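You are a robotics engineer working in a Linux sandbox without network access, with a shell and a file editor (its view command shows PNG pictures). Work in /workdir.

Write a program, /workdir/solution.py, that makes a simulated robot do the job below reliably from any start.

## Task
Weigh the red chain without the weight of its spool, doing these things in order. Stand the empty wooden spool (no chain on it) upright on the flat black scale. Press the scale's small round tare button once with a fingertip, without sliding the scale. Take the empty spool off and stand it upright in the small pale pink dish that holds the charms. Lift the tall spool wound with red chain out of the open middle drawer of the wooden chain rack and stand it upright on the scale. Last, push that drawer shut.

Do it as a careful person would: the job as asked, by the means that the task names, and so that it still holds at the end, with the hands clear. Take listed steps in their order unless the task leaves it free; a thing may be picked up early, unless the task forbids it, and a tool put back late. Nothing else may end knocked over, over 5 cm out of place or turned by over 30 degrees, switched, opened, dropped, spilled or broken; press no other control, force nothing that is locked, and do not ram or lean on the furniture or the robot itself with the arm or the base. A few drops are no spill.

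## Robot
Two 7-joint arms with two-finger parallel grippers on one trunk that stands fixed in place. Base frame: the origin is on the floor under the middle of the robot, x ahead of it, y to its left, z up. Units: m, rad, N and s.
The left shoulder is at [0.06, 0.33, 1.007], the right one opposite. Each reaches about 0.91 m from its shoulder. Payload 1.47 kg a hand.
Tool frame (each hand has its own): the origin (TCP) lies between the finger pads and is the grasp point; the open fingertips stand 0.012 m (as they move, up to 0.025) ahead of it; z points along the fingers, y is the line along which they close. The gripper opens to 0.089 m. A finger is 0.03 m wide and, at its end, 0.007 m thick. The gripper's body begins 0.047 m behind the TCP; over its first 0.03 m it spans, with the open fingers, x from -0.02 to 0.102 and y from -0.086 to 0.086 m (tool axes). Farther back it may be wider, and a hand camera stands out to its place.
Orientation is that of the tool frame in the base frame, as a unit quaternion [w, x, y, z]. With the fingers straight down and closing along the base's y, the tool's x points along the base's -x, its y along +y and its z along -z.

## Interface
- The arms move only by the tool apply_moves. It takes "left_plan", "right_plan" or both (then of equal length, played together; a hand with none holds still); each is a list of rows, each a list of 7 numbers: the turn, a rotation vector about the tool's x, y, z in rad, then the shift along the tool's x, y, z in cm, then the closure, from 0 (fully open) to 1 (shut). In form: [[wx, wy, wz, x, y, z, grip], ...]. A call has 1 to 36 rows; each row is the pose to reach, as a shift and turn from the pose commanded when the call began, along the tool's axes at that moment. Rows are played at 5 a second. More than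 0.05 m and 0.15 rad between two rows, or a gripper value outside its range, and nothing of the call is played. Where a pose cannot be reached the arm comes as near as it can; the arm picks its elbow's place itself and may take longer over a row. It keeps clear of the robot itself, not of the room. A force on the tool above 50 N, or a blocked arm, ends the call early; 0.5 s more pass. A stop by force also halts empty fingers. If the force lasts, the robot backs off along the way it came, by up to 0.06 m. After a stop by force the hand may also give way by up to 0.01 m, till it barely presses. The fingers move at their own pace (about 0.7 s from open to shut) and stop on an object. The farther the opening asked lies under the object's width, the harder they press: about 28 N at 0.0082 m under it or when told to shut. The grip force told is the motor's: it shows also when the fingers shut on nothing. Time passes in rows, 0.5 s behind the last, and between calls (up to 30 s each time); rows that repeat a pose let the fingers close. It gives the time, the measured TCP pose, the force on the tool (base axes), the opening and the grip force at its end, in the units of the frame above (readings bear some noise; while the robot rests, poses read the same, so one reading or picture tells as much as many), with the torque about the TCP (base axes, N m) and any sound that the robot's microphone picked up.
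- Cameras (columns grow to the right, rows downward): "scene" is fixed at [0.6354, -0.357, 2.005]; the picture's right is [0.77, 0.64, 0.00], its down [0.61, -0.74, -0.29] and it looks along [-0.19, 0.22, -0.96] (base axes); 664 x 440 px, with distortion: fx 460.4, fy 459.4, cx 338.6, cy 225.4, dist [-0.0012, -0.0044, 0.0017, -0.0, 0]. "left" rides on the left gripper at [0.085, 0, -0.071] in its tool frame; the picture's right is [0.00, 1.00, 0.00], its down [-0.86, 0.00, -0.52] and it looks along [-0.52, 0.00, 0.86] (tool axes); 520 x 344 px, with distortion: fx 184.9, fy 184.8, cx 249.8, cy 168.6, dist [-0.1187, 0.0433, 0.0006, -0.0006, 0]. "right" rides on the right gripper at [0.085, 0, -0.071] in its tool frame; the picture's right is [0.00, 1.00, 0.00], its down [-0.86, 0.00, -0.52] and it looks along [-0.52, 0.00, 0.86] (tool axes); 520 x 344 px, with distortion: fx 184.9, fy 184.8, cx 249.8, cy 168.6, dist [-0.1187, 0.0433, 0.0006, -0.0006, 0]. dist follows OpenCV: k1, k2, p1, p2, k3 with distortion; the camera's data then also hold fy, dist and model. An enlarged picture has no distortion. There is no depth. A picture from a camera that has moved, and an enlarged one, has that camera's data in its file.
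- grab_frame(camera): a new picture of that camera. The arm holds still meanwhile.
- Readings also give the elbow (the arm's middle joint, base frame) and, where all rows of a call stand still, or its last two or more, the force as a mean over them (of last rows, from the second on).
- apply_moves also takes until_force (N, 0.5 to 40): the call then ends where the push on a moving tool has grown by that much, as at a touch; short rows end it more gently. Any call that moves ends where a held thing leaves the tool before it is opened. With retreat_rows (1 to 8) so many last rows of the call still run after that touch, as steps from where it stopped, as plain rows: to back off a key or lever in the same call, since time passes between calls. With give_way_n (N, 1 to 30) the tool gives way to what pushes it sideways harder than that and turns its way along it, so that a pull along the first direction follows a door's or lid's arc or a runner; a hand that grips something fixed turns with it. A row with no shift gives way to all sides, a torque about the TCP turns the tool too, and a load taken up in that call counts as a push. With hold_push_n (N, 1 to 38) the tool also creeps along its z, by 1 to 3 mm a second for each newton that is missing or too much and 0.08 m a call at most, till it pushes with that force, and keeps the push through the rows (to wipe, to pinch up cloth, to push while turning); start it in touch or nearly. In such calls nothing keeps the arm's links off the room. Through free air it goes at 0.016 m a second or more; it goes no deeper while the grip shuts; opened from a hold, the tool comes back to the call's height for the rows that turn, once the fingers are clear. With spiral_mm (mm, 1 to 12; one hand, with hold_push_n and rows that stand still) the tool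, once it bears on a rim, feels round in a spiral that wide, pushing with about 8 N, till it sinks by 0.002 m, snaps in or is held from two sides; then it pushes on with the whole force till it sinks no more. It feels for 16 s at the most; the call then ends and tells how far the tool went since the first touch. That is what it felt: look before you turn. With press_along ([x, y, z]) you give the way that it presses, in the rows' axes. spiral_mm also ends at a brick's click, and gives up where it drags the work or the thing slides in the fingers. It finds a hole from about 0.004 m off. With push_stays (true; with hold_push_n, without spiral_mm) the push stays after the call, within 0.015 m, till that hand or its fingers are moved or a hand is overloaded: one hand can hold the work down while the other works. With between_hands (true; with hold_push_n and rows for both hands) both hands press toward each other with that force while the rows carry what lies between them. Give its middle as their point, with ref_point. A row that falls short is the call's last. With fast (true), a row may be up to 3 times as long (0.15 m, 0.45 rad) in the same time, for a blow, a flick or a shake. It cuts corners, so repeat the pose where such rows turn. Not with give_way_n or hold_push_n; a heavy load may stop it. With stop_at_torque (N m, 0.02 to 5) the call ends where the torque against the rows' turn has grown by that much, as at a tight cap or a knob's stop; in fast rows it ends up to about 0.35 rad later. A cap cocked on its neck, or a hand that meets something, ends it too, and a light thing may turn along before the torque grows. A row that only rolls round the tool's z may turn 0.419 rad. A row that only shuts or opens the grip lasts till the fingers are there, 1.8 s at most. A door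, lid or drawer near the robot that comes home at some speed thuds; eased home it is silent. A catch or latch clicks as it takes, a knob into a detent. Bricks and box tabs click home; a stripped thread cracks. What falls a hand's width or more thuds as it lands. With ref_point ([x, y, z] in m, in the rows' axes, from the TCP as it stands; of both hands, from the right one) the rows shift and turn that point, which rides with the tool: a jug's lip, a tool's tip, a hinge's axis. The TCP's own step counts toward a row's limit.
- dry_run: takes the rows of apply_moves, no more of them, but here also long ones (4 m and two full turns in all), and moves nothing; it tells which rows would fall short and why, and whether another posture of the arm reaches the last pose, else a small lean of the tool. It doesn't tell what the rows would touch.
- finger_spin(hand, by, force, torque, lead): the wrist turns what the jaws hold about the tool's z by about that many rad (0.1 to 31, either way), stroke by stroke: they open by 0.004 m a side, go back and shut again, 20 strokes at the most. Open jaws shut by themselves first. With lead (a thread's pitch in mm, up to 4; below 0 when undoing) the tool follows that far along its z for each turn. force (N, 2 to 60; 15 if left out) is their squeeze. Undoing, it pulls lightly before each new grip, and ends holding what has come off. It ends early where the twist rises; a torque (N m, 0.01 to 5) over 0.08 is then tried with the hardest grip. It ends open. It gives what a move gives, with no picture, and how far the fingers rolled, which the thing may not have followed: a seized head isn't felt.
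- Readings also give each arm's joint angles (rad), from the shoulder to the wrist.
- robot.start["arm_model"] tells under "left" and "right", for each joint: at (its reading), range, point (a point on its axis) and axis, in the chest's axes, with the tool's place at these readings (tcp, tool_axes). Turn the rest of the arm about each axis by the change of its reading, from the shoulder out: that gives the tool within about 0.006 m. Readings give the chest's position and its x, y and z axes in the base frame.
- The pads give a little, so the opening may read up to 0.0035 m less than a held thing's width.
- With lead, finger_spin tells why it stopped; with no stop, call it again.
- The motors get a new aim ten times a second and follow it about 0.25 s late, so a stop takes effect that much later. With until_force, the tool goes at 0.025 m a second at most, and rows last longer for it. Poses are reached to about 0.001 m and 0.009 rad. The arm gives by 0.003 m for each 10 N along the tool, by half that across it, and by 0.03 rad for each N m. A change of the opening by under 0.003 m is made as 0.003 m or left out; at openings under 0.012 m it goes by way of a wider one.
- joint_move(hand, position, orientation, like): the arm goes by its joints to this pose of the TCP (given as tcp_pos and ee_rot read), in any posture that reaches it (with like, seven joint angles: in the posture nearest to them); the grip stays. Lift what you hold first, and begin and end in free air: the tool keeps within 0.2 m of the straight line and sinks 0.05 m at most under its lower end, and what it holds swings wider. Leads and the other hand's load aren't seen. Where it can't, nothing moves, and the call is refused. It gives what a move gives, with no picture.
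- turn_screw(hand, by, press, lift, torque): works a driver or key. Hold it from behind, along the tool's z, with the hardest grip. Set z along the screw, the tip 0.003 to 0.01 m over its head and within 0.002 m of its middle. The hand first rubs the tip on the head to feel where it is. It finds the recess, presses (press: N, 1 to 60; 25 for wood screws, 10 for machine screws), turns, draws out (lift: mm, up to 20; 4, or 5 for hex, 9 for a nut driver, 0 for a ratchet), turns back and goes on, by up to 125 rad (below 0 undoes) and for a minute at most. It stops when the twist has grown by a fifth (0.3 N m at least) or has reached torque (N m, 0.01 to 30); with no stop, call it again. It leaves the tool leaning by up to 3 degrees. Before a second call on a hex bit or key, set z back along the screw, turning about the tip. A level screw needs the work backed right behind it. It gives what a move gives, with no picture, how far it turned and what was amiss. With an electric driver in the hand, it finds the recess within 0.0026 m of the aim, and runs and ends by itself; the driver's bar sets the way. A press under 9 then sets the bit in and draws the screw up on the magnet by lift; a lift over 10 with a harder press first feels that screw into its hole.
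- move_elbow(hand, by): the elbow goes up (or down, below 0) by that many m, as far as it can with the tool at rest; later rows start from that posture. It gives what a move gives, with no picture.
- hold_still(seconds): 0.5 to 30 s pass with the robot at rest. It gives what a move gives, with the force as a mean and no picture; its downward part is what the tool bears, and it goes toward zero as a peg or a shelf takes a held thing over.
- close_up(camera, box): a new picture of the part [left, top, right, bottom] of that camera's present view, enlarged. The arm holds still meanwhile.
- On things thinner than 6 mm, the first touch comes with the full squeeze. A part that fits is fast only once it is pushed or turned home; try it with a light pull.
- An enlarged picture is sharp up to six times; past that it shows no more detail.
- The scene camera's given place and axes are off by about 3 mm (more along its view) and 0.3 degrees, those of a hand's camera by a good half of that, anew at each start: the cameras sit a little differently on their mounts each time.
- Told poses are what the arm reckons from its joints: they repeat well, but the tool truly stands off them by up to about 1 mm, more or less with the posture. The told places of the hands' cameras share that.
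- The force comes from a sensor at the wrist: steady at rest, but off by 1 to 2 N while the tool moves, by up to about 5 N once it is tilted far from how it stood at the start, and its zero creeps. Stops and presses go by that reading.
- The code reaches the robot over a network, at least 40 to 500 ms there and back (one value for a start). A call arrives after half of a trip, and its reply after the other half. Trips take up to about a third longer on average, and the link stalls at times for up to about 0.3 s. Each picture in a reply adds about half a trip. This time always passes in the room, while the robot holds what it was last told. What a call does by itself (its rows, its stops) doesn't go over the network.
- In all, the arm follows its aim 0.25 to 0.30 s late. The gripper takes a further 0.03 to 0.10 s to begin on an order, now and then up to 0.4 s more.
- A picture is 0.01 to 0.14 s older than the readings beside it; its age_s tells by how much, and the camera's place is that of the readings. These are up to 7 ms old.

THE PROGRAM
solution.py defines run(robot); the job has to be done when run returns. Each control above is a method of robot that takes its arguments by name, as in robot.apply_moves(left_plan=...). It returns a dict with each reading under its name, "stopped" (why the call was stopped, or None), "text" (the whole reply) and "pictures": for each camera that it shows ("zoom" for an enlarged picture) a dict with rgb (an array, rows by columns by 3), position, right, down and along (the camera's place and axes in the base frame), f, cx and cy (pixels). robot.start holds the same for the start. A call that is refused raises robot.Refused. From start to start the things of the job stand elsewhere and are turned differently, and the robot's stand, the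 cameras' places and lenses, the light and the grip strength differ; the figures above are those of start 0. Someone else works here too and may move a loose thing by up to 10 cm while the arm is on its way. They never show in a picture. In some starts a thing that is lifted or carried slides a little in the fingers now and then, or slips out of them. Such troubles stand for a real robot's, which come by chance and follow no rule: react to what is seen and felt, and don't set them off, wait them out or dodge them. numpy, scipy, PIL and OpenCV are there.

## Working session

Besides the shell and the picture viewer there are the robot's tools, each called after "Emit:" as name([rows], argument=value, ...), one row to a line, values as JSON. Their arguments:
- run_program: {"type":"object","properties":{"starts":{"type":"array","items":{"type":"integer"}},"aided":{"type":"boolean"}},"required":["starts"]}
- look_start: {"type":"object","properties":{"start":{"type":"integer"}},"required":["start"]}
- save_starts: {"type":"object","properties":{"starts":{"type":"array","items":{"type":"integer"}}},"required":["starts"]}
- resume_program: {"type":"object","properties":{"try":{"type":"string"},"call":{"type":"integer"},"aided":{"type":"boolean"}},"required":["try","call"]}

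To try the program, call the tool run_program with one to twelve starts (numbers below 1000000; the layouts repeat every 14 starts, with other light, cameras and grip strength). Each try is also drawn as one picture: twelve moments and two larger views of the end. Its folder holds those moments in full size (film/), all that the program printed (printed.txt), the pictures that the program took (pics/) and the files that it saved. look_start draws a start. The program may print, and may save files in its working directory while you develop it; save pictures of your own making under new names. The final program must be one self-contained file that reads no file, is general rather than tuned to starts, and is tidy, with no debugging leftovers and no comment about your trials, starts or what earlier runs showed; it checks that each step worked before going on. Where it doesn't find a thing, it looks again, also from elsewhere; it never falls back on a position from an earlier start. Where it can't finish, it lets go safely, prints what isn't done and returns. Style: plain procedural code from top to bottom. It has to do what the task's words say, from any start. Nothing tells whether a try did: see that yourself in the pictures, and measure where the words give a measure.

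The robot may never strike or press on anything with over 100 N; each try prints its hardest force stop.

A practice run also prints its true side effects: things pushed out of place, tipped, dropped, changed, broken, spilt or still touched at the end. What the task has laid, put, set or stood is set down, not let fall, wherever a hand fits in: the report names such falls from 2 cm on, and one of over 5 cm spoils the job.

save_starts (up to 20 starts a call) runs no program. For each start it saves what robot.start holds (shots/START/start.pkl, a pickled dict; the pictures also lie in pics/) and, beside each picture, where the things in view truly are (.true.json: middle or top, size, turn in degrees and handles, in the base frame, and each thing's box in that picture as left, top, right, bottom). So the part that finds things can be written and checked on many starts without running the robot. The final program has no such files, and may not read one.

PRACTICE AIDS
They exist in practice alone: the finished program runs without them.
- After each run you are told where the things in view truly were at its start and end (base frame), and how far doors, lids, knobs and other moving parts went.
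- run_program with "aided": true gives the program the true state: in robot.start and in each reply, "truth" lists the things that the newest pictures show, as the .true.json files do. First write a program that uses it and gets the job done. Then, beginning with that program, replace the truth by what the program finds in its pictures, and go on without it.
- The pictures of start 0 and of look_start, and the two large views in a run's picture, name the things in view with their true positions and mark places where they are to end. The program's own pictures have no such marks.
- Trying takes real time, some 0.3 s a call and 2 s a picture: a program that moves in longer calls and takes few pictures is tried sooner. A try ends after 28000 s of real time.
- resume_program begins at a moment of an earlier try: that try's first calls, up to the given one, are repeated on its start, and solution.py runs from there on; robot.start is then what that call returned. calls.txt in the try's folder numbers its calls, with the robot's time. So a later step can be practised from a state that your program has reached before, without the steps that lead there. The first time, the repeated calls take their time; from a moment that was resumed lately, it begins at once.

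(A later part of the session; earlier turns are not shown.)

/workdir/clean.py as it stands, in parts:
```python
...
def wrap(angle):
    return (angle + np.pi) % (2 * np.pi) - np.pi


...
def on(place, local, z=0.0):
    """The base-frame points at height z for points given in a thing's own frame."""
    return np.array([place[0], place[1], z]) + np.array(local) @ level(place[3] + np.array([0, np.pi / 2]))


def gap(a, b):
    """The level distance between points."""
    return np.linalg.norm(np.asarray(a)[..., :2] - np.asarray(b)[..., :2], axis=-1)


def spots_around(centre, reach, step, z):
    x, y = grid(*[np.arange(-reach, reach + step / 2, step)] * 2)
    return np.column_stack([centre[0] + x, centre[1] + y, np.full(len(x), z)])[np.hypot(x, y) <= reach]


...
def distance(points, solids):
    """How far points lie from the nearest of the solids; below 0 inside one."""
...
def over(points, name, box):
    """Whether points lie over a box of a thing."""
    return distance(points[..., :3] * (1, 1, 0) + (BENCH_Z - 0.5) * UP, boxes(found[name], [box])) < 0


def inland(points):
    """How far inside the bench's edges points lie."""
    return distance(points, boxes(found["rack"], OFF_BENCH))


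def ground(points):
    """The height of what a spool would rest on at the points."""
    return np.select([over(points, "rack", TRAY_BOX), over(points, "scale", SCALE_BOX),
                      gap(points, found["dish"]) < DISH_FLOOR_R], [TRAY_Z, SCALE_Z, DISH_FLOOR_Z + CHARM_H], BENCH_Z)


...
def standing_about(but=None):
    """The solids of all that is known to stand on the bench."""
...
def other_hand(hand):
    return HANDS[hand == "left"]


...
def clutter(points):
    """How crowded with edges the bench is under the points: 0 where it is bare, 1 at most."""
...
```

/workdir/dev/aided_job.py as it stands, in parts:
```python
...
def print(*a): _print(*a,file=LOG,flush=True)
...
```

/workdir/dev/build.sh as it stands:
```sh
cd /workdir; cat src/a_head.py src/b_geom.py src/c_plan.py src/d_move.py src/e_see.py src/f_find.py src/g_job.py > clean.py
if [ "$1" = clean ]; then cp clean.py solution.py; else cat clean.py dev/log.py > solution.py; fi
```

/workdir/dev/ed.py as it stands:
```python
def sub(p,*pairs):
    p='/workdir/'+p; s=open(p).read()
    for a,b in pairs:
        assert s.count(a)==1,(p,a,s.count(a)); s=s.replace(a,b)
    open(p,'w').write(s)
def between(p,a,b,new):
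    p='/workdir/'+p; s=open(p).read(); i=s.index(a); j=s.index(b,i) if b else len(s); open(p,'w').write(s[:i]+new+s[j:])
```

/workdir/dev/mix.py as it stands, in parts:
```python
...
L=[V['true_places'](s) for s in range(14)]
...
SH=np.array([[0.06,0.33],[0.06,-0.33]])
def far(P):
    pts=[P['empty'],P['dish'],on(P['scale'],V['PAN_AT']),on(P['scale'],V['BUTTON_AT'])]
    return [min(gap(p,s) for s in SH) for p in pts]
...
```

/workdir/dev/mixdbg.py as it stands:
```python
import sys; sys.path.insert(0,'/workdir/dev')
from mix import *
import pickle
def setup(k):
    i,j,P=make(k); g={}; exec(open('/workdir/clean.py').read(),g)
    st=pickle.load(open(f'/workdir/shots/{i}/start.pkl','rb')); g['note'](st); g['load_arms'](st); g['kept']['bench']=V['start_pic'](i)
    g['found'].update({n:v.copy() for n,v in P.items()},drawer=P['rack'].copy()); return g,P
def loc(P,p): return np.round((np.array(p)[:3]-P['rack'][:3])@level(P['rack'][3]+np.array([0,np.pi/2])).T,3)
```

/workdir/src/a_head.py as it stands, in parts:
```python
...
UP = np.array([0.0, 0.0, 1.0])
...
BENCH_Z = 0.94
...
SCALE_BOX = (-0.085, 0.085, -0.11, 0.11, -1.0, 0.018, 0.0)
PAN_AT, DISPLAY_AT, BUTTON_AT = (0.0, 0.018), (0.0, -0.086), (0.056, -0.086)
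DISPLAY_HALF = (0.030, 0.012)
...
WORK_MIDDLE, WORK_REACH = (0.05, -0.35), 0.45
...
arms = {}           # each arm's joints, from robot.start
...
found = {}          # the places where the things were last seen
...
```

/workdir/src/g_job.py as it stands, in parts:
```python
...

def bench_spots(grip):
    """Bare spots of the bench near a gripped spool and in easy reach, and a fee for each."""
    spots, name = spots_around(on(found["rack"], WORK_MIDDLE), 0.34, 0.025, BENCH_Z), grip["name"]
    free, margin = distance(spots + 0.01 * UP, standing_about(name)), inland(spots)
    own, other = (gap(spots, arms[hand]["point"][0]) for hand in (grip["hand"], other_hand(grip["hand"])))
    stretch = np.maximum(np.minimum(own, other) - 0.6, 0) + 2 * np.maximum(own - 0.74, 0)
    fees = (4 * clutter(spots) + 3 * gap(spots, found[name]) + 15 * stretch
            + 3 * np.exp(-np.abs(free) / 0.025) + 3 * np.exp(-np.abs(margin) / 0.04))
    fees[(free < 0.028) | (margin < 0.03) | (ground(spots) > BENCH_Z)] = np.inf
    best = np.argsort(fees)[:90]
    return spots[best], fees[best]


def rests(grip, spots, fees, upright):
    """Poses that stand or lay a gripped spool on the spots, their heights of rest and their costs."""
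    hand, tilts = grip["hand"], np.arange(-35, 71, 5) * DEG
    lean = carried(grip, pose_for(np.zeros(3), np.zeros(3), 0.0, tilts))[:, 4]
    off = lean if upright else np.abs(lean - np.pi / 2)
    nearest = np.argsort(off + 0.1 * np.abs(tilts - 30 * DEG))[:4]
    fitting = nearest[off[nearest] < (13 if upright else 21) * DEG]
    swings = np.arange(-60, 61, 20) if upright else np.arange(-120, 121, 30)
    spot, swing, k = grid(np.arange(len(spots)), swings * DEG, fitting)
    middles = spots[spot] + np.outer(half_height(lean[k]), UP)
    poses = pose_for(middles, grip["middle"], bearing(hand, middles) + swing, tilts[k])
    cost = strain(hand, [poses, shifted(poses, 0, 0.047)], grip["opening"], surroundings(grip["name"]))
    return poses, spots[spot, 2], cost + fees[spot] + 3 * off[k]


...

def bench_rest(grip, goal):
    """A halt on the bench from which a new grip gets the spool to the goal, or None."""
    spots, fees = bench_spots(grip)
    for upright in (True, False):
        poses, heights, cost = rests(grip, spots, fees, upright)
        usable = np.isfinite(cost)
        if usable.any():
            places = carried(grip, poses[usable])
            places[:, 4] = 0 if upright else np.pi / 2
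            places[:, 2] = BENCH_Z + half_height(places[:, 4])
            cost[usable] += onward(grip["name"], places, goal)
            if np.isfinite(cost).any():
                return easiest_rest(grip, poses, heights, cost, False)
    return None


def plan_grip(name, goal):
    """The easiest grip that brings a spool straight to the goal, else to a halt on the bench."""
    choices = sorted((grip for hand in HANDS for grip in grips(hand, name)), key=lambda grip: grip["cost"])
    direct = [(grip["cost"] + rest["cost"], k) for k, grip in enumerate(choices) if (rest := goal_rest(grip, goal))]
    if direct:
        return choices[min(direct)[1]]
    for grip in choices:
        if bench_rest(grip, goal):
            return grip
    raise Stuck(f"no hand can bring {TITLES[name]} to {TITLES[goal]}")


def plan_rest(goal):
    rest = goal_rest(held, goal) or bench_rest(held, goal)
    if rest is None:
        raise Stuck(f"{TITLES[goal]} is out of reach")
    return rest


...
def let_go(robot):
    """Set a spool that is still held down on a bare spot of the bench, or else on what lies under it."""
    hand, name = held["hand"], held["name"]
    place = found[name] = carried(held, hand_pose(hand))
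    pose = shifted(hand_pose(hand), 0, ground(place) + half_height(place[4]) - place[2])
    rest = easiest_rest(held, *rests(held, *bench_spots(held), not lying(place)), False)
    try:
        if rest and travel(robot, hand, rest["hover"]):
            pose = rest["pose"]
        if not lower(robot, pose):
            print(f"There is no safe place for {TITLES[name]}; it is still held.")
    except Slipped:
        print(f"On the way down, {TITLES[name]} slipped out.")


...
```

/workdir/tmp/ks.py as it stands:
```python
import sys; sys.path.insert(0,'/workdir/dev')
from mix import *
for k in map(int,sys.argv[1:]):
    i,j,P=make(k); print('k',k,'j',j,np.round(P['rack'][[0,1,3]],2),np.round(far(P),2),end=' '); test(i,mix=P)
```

```bash
cd /workdir/tmp; export OMP_NUM_THREADS=1; cat > k47.py <<'E'
import sys; sys.path.insert(0,'/workdir/dev')
from mixdbg import *
np.set_printoptions(precision=3,suppress=True,linewidth=200)
g,P=setup(47); print({n:(loc(P,v),v) for n,v in P.items()})
g['found']['empty']=np.array([*P['dish'][:2],0.967,0,0])
for h in('left','right'):
    G=g['grips'](h,'red'); print(h,len(G))
    for grip in G:
        sp,fees=g['bench_spots'](grip); print(np.isfinite(fees).sum()); 
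        poses,hs,cost=g['rests'](grip,sp,fees,True); print('rests',np.isfinite(cost).sum())
        print([(loc(P,s),round(float(gap(s,SH[0])),2),round(f,1)) for s,f in zip(sp[:12],fees)])
        print('pan',gap(on(P['scale'],V['PAN_AT']),SH[0]))
g,P=setup(83); print({n:(loc(P,v),v) for n,v in P.items()}, loc(P,on(P['scale'],V['BUTTON_AT'])))
for s in range(14): print(s,np.round(L[s]['rack'][[0,1,3]],2),'button',loc(L[s],on(L[s]['scale'],V['BUTTON_AT'])),'pan',loc(L[s],on(L[s]['scale'],V['PAN_AT'])),'dish',loc(L[s],L[s]['dish']),'empty',loc(L[s],L[s]['empty']),np.round(far(L[s]),2))
E
python3 k47.py
```

```text
{'rack': (array([0., 0.]), array([ 0.646, -0.099,  0.94 ,  0.   ,  0.   ])), 'scale': (array([ 0.056, -0.123]), array([ 0.702, -0.222,  0.958, -2.985,  0.   ])), 'dish': (array([-0.163, -0.428]), array([ 0.483, -0.527,  0.94 , -0.785,  0.   ])), 'empty': (array([-0.053, -0.427]), array([ 0.593, -0.526,  0.961, -0.785,  0.   ])), 'red': (array([0.   , 0.151]), array([0.646, 0.052, 1.102, 0.   , 0.   ]))}
left 1
90
rests 0
[(array([-0.04, -0.24]), 0.86, np.float64(7.8)), (array([-0.04 , -0.265]), 0.88, np.float64(8.1)), (array([-0.165, -0.34 ]), 0.88, np.float64(8.1)), (array([-0.19, -0.34]), 0.86, np.float64(8.2)), (array([-0.14, -0.34]), 0.89, np.float64(8.4)), (array([-0.04, -0.29]), 0.9, np.float64(8.5)), (array([-0.115, -0.365]), 0.92, np.float64(8.6)), (array([-0.115, -0.34 ]), 0.9, np.float64(8.6)), (array([-0.09 , -0.365]), 0.94, np.float64(8.6)), (array([-0.015, -0.29 ]), 0.92, np.float64(8.6)), (array([-0.065, -0.365]), 0.95, np.float64(8.8)), (array([-0.04, -0.34]), 0.94, np.float64(8.8))]
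pan 0.8601498853994364
right 0
{'rack': (array([0., 0.]), array([0.527, 0.387, 0.94 , 0.785, 0.   ])), 'scale': (array([ 0.107, -0.163]), array([0.718, 0.348, 0.958, 2.374, 0.   ])), 'dish': (array([ 0.105, -0.331]), array([0.835, 0.227, 0.94 , 0.785, 0.   ])), 'empty': (array([-0.119, -0.415]), array([0.736, 0.01 , 0.961, 0.785, 0.   ])), 'red': (array([0.   , 0.151]), array([0.42 , 0.494, 1.102, 0.   , 0.   ]))} [ 0.192 -0.106]
0 [0.6 0.  0. ] button [ 0.192 -0.106] pan [ 0.089 -0.163] dish [ 0.105 -0.331] empty [-0.119 -0.415] [0.43 0.64 0.65 0.76]
1 [ 0.65 -0.1   0.  ] button [ 0.126 -0.38 ] pan [ 0.128 -0.262] dish [-0.036 -0.554] empty [-0.16  -0.544] [0.53 0.64 0.71 0.73]
2 [ 0.7  -0.05  0.  ] button [ 0.092 -0.202] pan [ 0.019 -0.109] dish [ 0.036 -0.384] empty [-0.106 -0.372] [0.54 0.68 0.68 0.73]
3 [0.6 0.2 0. ] button [ 0.11 -0.12] pan [-0.002 -0.159] dish [ 0.261 -0.357] empty [-0.099 -0.537] [0.44 0.82 0.61 0.69]
4 [0.49 0.42 0.79] button [-0.051 -0.043] pan [ 0.01  -0.143] dish [-0.158 -0.364] empty [-0.2   -0.512] [0.7  0.64 0.54 0.43]
5 [0.6 0.1 0. ] button [ 0.153 -0.271] pan [ 0.169 -0.154] dish [ 0.208 -0.387] empty [-0.097 -0.433] [0.44 0.75 0.76 0.71]
6 [0.65 0.25 0.  ] button [ 0.072 -0.23 ] pan [ 0.136 -0.13 ] dish [ 0.188 -0.376] empty [-0.158 -0.516] [0.43 0.8  0.75 0.73]
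7 [0.6 0.2 0. ] button [ 0.093 -0.185] pan [ 0.187 -0.113] dish [ 0.074 -0.371] empty [-0.115 -0.399] [0.44 0.63 0.76 0.7 ]
8 [0.53 0.46 0.79] button [ 0.065 -0.201] pan [ 0.002 -0.101] dish [ 0.153 -0.321] empty [-0.124 -0.445] [0.75 0.8  0.54 0.66]
9 [0.49 0.35 0.79] button [ 0.114 -0.281] pan [ 0.109 -0.163] dish [-0.072 -0.528] empty [-0.165 -0.394] [0.66 0.8  0.62 0.72]
10 [0.53 0.39 0.79] button [-0.013 -0.046] pan [ 0.059 -0.14 ] dish [-0.163 -0.428] empty [-0.053 -0.427] [0.78 0.72 0.61 0.49]
11 [ 0.55 -0.05  0.  ] button [ 0.165 -0.093] pan [ 0.058 -0.143] dish [ 0.188 -0.381] empty [-0.106 -0.421] [0.4  0.68 0.56 0.68]
12 [0.6 0.2 0. ] button [ 0.144 -0.18 ] pan [ 0.194 -0.287] dish [-0.147 -0.411] empty [-0.135 -0.52 ] [0.4  0.41 0.77 0.75]
13 [ 0.65 -0.05  0.  ] button [ 0.122 -0.238] pan [ 0.097 -0.123] dish [ 0.042 -0.359] empty [-0.183 -0.392] [0.42 0.63 0.7  0.71]
```

```bash
cd /workdir/tmp; export OMP_NUM_THREADS=1; cat > k47.py <<'E'
import sys; sys.path.insert(0,'/workdir/dev')
from mixdbg import *
np.set_printoptions(precision=3,suppress=True,linewidth=200)
g,P=setup(47)
for s in range(14):
    P=L[s]; P['rack'][3]=wrap(P['rack'][3]); g['found'].update({n:v.copy() for n,v in P.items()},drawer=P['rack'].copy())
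    way=g['off_peg'](P['red'][:3]-0.0215*g['UP'])
    for h in('left','right'):
        q,r=g['easy_posture'](h,way); c,rad=g['balls'](h,q,0.03); free=(g['distance'](c,g['furniture']())-rad)
        print(s,h[0],'d %.2f'%gap(P['red'],g['arms'][h]['point'][0]),r.astype(int),'bend',q[:,3].min().round(2),'free links',free[:,-12:].min().round(3),len(g['grips'](h,'red')),end=' | ')
    print()
print(way)
E
python3 k47.py
```

```text
0 l d 0.56 [1 1 1 1 1 1] bend 1.55 free links 0.121 1 | 0 r d 0.72 [0 0 0 0 0 1] bend 0.56 free links 0.113 0 | 
1 l d 0.65 [1 1 1 1 1 1] bend 1.04 free links 0.12 1 | 1 r d 0.70 [0 0 0 0 1 1] bend 0.4 free links 0.119 0 | 
2 l d 0.68 [1 1 1 1 1 1] bend 0.82 free links 0.121 1 | 2 r d 0.77 [0 0 0 0 0 1] bend 0.62 free links 0.119 0 | 
3 l d 0.54 [1 1 1 1 1 1] bend 1.69 free links 0.123 1 | 3 r d 0.87 [0 0 0 0 0 0] bend 0.46 free links 0.118 0 | 
4 l d 0.38 [1 1 1 1 1 1] bend 2.14 free links 0.122 1 | 4 r d 0.92 [0 0 0 0 0 0] bend 0.58 free links 0.19 0 | 
5 l d 0.54 [1 1 1 1 1 1] bend 1.66 free links 0.123 1 | 5 r d 0.79 [0 0 0 0 0 0] bend 0.43 free links 0.108 0 | 
6 l d 0.59 [1 1 1 1 1 1] bend 1.45 free links 0.123 1 | 6 r d 0.94 [0 0 0 0 0 0] bend 0.49 free links 0.159 0 | 
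7 l d 0.54 [1 1 1 1 1 1] bend 1.69 free links 0.123 1 | 7 r d 0.87 [0 0 0 0 0 0] bend 0.46 free links 0.118 0 | 
8 l d 0.43 [1 1 1 1 1 1] bend 2.02 free links 0.122 1 | 8 r d 0.96 [0 0 0 0 0 0] bend 0.59 free links 0.225 0 | 
9 l d 0.35 [1 1 1 1 1 1] bend 2.18 free links 0.121 1 | 9 r d 0.85 [0 0 0 0 0 0] bend 0.48 free links 0.154 0 | 
10 l d 0.40 [1 1 1 1 1 1] bend 2.09 free links 0.121 1 | 10 r d 0.90 [0 0 0 0 0 0] bend 0.6 free links 0.181 0 | 
11 l d 0.54 [1 1 1 1 1 1] bend 1.64 free links 0.12 1 | 11 r d 0.65 [1 1 1 1 1 1] bend 0.88 free links 0.118 1 | 
12 l d 0.54 [1 1 1 1 1 1] bend 1.69 free links 0.123 1 | 12 r d 0.87 [0 0 0 0 0 0] bend 0.46 free links 0.118 0 | 
13 l d 0.63 [1 1 1 1 1 1] bend 1.2 free links 0.121 1 | 13 r d 0.73 [0 0 0 0 0 1] bend 0.52 free links 0.116 0 | 
[[0.648 0.102 1.131 0.    0.349]
 [0.648 0.102 1.153 0.    0.349]
 [0.645 0.102 1.171 0.    0.419]
 [0.642 0.102 1.209 0.    0.559]
 [0.634 0.102 1.249 0.    0.716]
 [0.529 0.102 1.253 0.    0.733]]
```

```bash
cd /workdir/tmp; export OMP_NUM_THREADS=1; cp ../clean.py clean_at_mix.py; (python3 ../dev/fake.py 0 1 2 3 4 5 6 > f1.txt 2>&1; python3 ../dev/mix.py 120 200 > m1.txt 2>&1) & (python3 ../dev/fake.py 7 8 9 10 11 12 13 > f2.txt 2>&1; python3 ../dev/mix.py 121 200 > m2.txt 2>&1); wait; cat f1.txt f2.txt; cat m1.txt m2.txt | grep -c Done; cat m1.txt m2.txt | grep -E "SHORT|Stopped|ASSERT|Error" | cut -c1-250
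```

```text
Still running in the background as job /tmp/bash_jobs.1000/b3cf7da4a2e1 (pid 11338).
```

```bash
cat /tmp/bash_jobs.1000/b3cf7da4a2e1/stdout; cd /workdir/tmp; cat m1.txt m2.txt | grep -c "^k"
```

```text
0 None r:e48>Us r:e48>Ud E l:r39>Us E Done. | rows 500 edge 0.071 cpu 13
1 None r:e48>Us r:e48>Ud E l:r39>Ub E r:r48>Us E E Done. | rows 680 edge 0.032 cpu 18
2 None r:e48>Us r:e48>Ud E l:r39>Us E Done. | rows 539 edge 0.026 cpu 12
3 None r:e48>Us r:e48>Ud l:r39>Us E E Done. | rows 562 edge 0.030 cpu 14
4 None l:e48>Us l:e48>Ud l:r39>Us E Done. | rows 541 edge 0.027 cpu 12
5 None r:e48>Us r:e48>Ud E l:r39>Us E Done. | rows 505 edge 0.071 cpu 13
6 None l:e48>Us E r:e48>Ud l:r39>Us Done. | rows 558 edge 0.069 cpu 13
7 None E l:e48>Us r:e48>Ud l:r39>Us E E Done. | rows 601 edge 0.058 cpu 14
8 None l:e48>Us l:e48>Ud l:r39>Us Done. | rows 500 edge 0.032 cpu 11
9 None l:e48>Us l:e48>Ud l:r39>Us E Done. | rows 520 edge 0.021 cpu 11
10 None l:e48>Us l:e48>Ud l:r39>Us E Done. | rows 516 edge 0.036 cpu 11
11 None r:e48>Us r:e48>Ud E r:r39>Us E E Done. | rows 560 edge 0.071 cpu 14
12 None r:e48>Us r:e48>Ud E l:r39>Ub r:r48>Us E Done. | rows 644 edge 0.039 cpu 21
13 None r:e48>Us r:e48>Ud E l:r39>Ub E r:r48>Us E E Done. | rows 648 edge 0.032 cpu 18
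73
k 120 j 0 [0.54 0.42 0.79] [0.75 0.79 0.66 0.71] 4 None l:e48>Us Stopped: the tare button is out of reach. Not done: press the tare but E | rows 186 edge 0.069 cpu 4
k 144 j 0 [0.54 0.37 0.79] [0.76 0.8  0.66 0.7 ] 4 None l:e48>Us Stopped: the tare button is out of reach. Not done: press the tare but | rows 171 edge 0.071 cpu 4
k 153 j 7 [0.54 0.35 0.79] [0.75 0.82 0.7  0.68] 9 None Stopped: no hand can bring the empty spool to the scale. Not done: sta | rows 68 edge 1.000 cpu 6
k 161 j 10 [ 0.65 -0.05  0.  ] [0.55 0.45 0.66 0.62] 13 None r:e48>Us r:e48>Ud Stopped: no hand can bring the red spool to the scale. Not done: stand | rows 350 edge 0.041 cpu 10
k 165 j 10 [ 0.65 -0.1   0.  ] [0.57 0.47 0.65 0.6 ] 1 None r:e48>Us r:e48>Ud Stopped: no hand can bring the red spool to the scale. Not done: stand | rows 367 edge 0.023 cpu 11
k 175 j 7 [0.53 0.34 0.79] [0.73 0.81 0.68 0.67] 10 None Stopped: no hand can bring the empty spool to the scale. Not done: sta | rows 60 edge 1.000 cpu 6
k 197 j 10 [ 0.65 -0.05  0.  ] [0.55 0.45 0.66 0.62] 13 None r:e48>Us r:e48>Ud Stopped: no hand can bring the red spool to the scale. Not done: stand | rows 350 edge 0.041 cpu 11
80
```

```bash
cd /workdir; PYTHONPATH=dev python3 - <<'E'
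from ed import *
between('src/g_job.py','def bench_spots(','def rests(','''def halts(grip):
    """Bare spots of the bench or the pan near a gripped spool and in easy reach, and a fee for each."""
    spots, name = spots_around(on(found["rack"], WORK_MIDDLE), 0.34, 0.025, BENCH_Z), grip["name"]
    spots[:, 2], on_pan = ground(spots), over(spots, "scale", PAN_BOX)
    free, margin = distance(spots + np.outer(0.01 + 0.02 * on_pan, UP), standing_about(name)), inland(spots)
    own, other = (gap(spots, arms[hand]["point"][0]) for hand in (grip["hand"], other_hand(grip["hand"])))
    stretch = np.maximum(np.minimum(own, other) - 0.6, 0) + 2 * np.maximum(own - 0.74, 0)
    fees = (4 * clutter(spots) + 3 * gap(spots, found[name]) + 15 * stretch + 2 * on_pan
            + 3 * np.exp(-np.abs(free) / 0.025) + 3 * np.exp(-np.abs(margin) / 0.04))
    fees[(free < 0.028) | (margin < 0.03) | (spots[:, 2] > BENCH_Z) & ~on_pan] = np.inf
    best = np.argsort(fees)[:90]
    return spots[best], fees[best]


''')
sub('src/g_job.py',('bench_spots(grip)','halts(grip)'),('*bench_spots(held)','*halts(held)'),
('places[:, 2] = BENCH_Z + half_height','places[:, 2] = heights[usable] + half_height'),
('def bench_rest(grip, goal):\n    """A halt on the bench from','def halt_rest(grip, goal):\n    """A halt from'),
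('if bench_rest(grip','if halt_rest(grip'),('or bench_rest(held','or halt_rest(held'),
('else to a halt on the bench.','else to a halt on the way.'),
('down on a bare spot of the bench, or else','down on a bare spot, or else'))
sub('src/a_head.py',('''PAN_AT, DISPLAY_AT''','''PAN_BOX = (-0.06, 0.06, -0.05, 0.085, -1.0, 0.018, 0.0)
PAN_AT, DISPLAY_AT'''))
E
sh dev/build.sh; export OMP_NUM_THREADS=1; cd tmp; (python3 ks.py 47 161 165; python3 ../dev/fake.py 1 12 13) > o1.txt 2>&1 & (python3 ks.py 197 60 65 4 28)  > o2.txt 2>&1; wait; cat o1.txt o2.txt
```

```text
k 47 j 10 [ 0.65 -0.1   0.  ] [0.57 0.47 0.65 0.6 ] 1 None r:e48>Us r:e48>Ud Stopped: no hand can bring the red spool to the scale. Not done: stand | rows 367 edge 0.023 cpu 11
k 161 j 10 [ 0.65 -0.05  0.  ] [0.55 0.45 0.66 0.62] 13 None r:e48>Us r:e48>Ud E l:r39>Us r:r48>Us Done. | rows 657 edge 0.041 cpu 21
k 165 j 10 [ 0.65 -0.1   0.  ] [0.57 0.47 0.65 0.6 ] 1 None r:e48>Us r:e48>Ud Stopped: no hand can bring the red spool to the scale. Not done: stand | rows 367 edge 0.023 cpu 10
1 None r:e48>Us r:e48>Ud E l:r39>Ub E r:r48>Us E E Done. | rows 680 edge 0.032 cpu 21
12 None r:e48>Us r:e48>Ud E l:r39>Ub r:r48>Us E Done. | rows 644 edge 0.039 cpu 25
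13 None r:e48>Us r:e48>Ud E l:r39>Ub E r:r48>Us E E Done. | rows 648 edge 0.032 cpu 20
k 197 j 10 [ 0.65 -0.05  0.  ] [0.55 0.45 0.66 0.62] 13 None r:e48>Us r:e48>Ud E l:r39>Us r:r48>Us Done. | rows 657 edge 0.041 cpu 20
k 60 j 0 [ 0.65 -0.05  0.  ] [0.49 0.69 0.69 0.8 ] 2 None r:e48>Us r:e48>Ud E l:r39>Ub E r:r48>Us E E Done. | rows 645 edge 0.032 cpu 22
k 65 j 7 [ 0.65 -0.05  0.  ] [0.49 0.67 0.79 0.69] 2 None E r:e48>Us r:e48>Ud E l:r39>Ub E r:r48>Us E E Done. | rows 669 edge 0.032 cpu 21
k 4 j 7 [0.53 0.44 0.79] [0.72 0.79 0.7  0.66] 10 None l:e48>Us l:e48>Ud l:r39>Ub l:r48>Us E Done. | rows 621 edge 0.030 cpu 18
k 28 j 12 [0.49 0.3  0.79] [0.72 0.66 0.78 0.66] 9 None E l:e48>Us l:e48>Ud E E E E l:r39>Ub l:r48>Us E Done. | rows 678 edge 0.046 cpu 20
```

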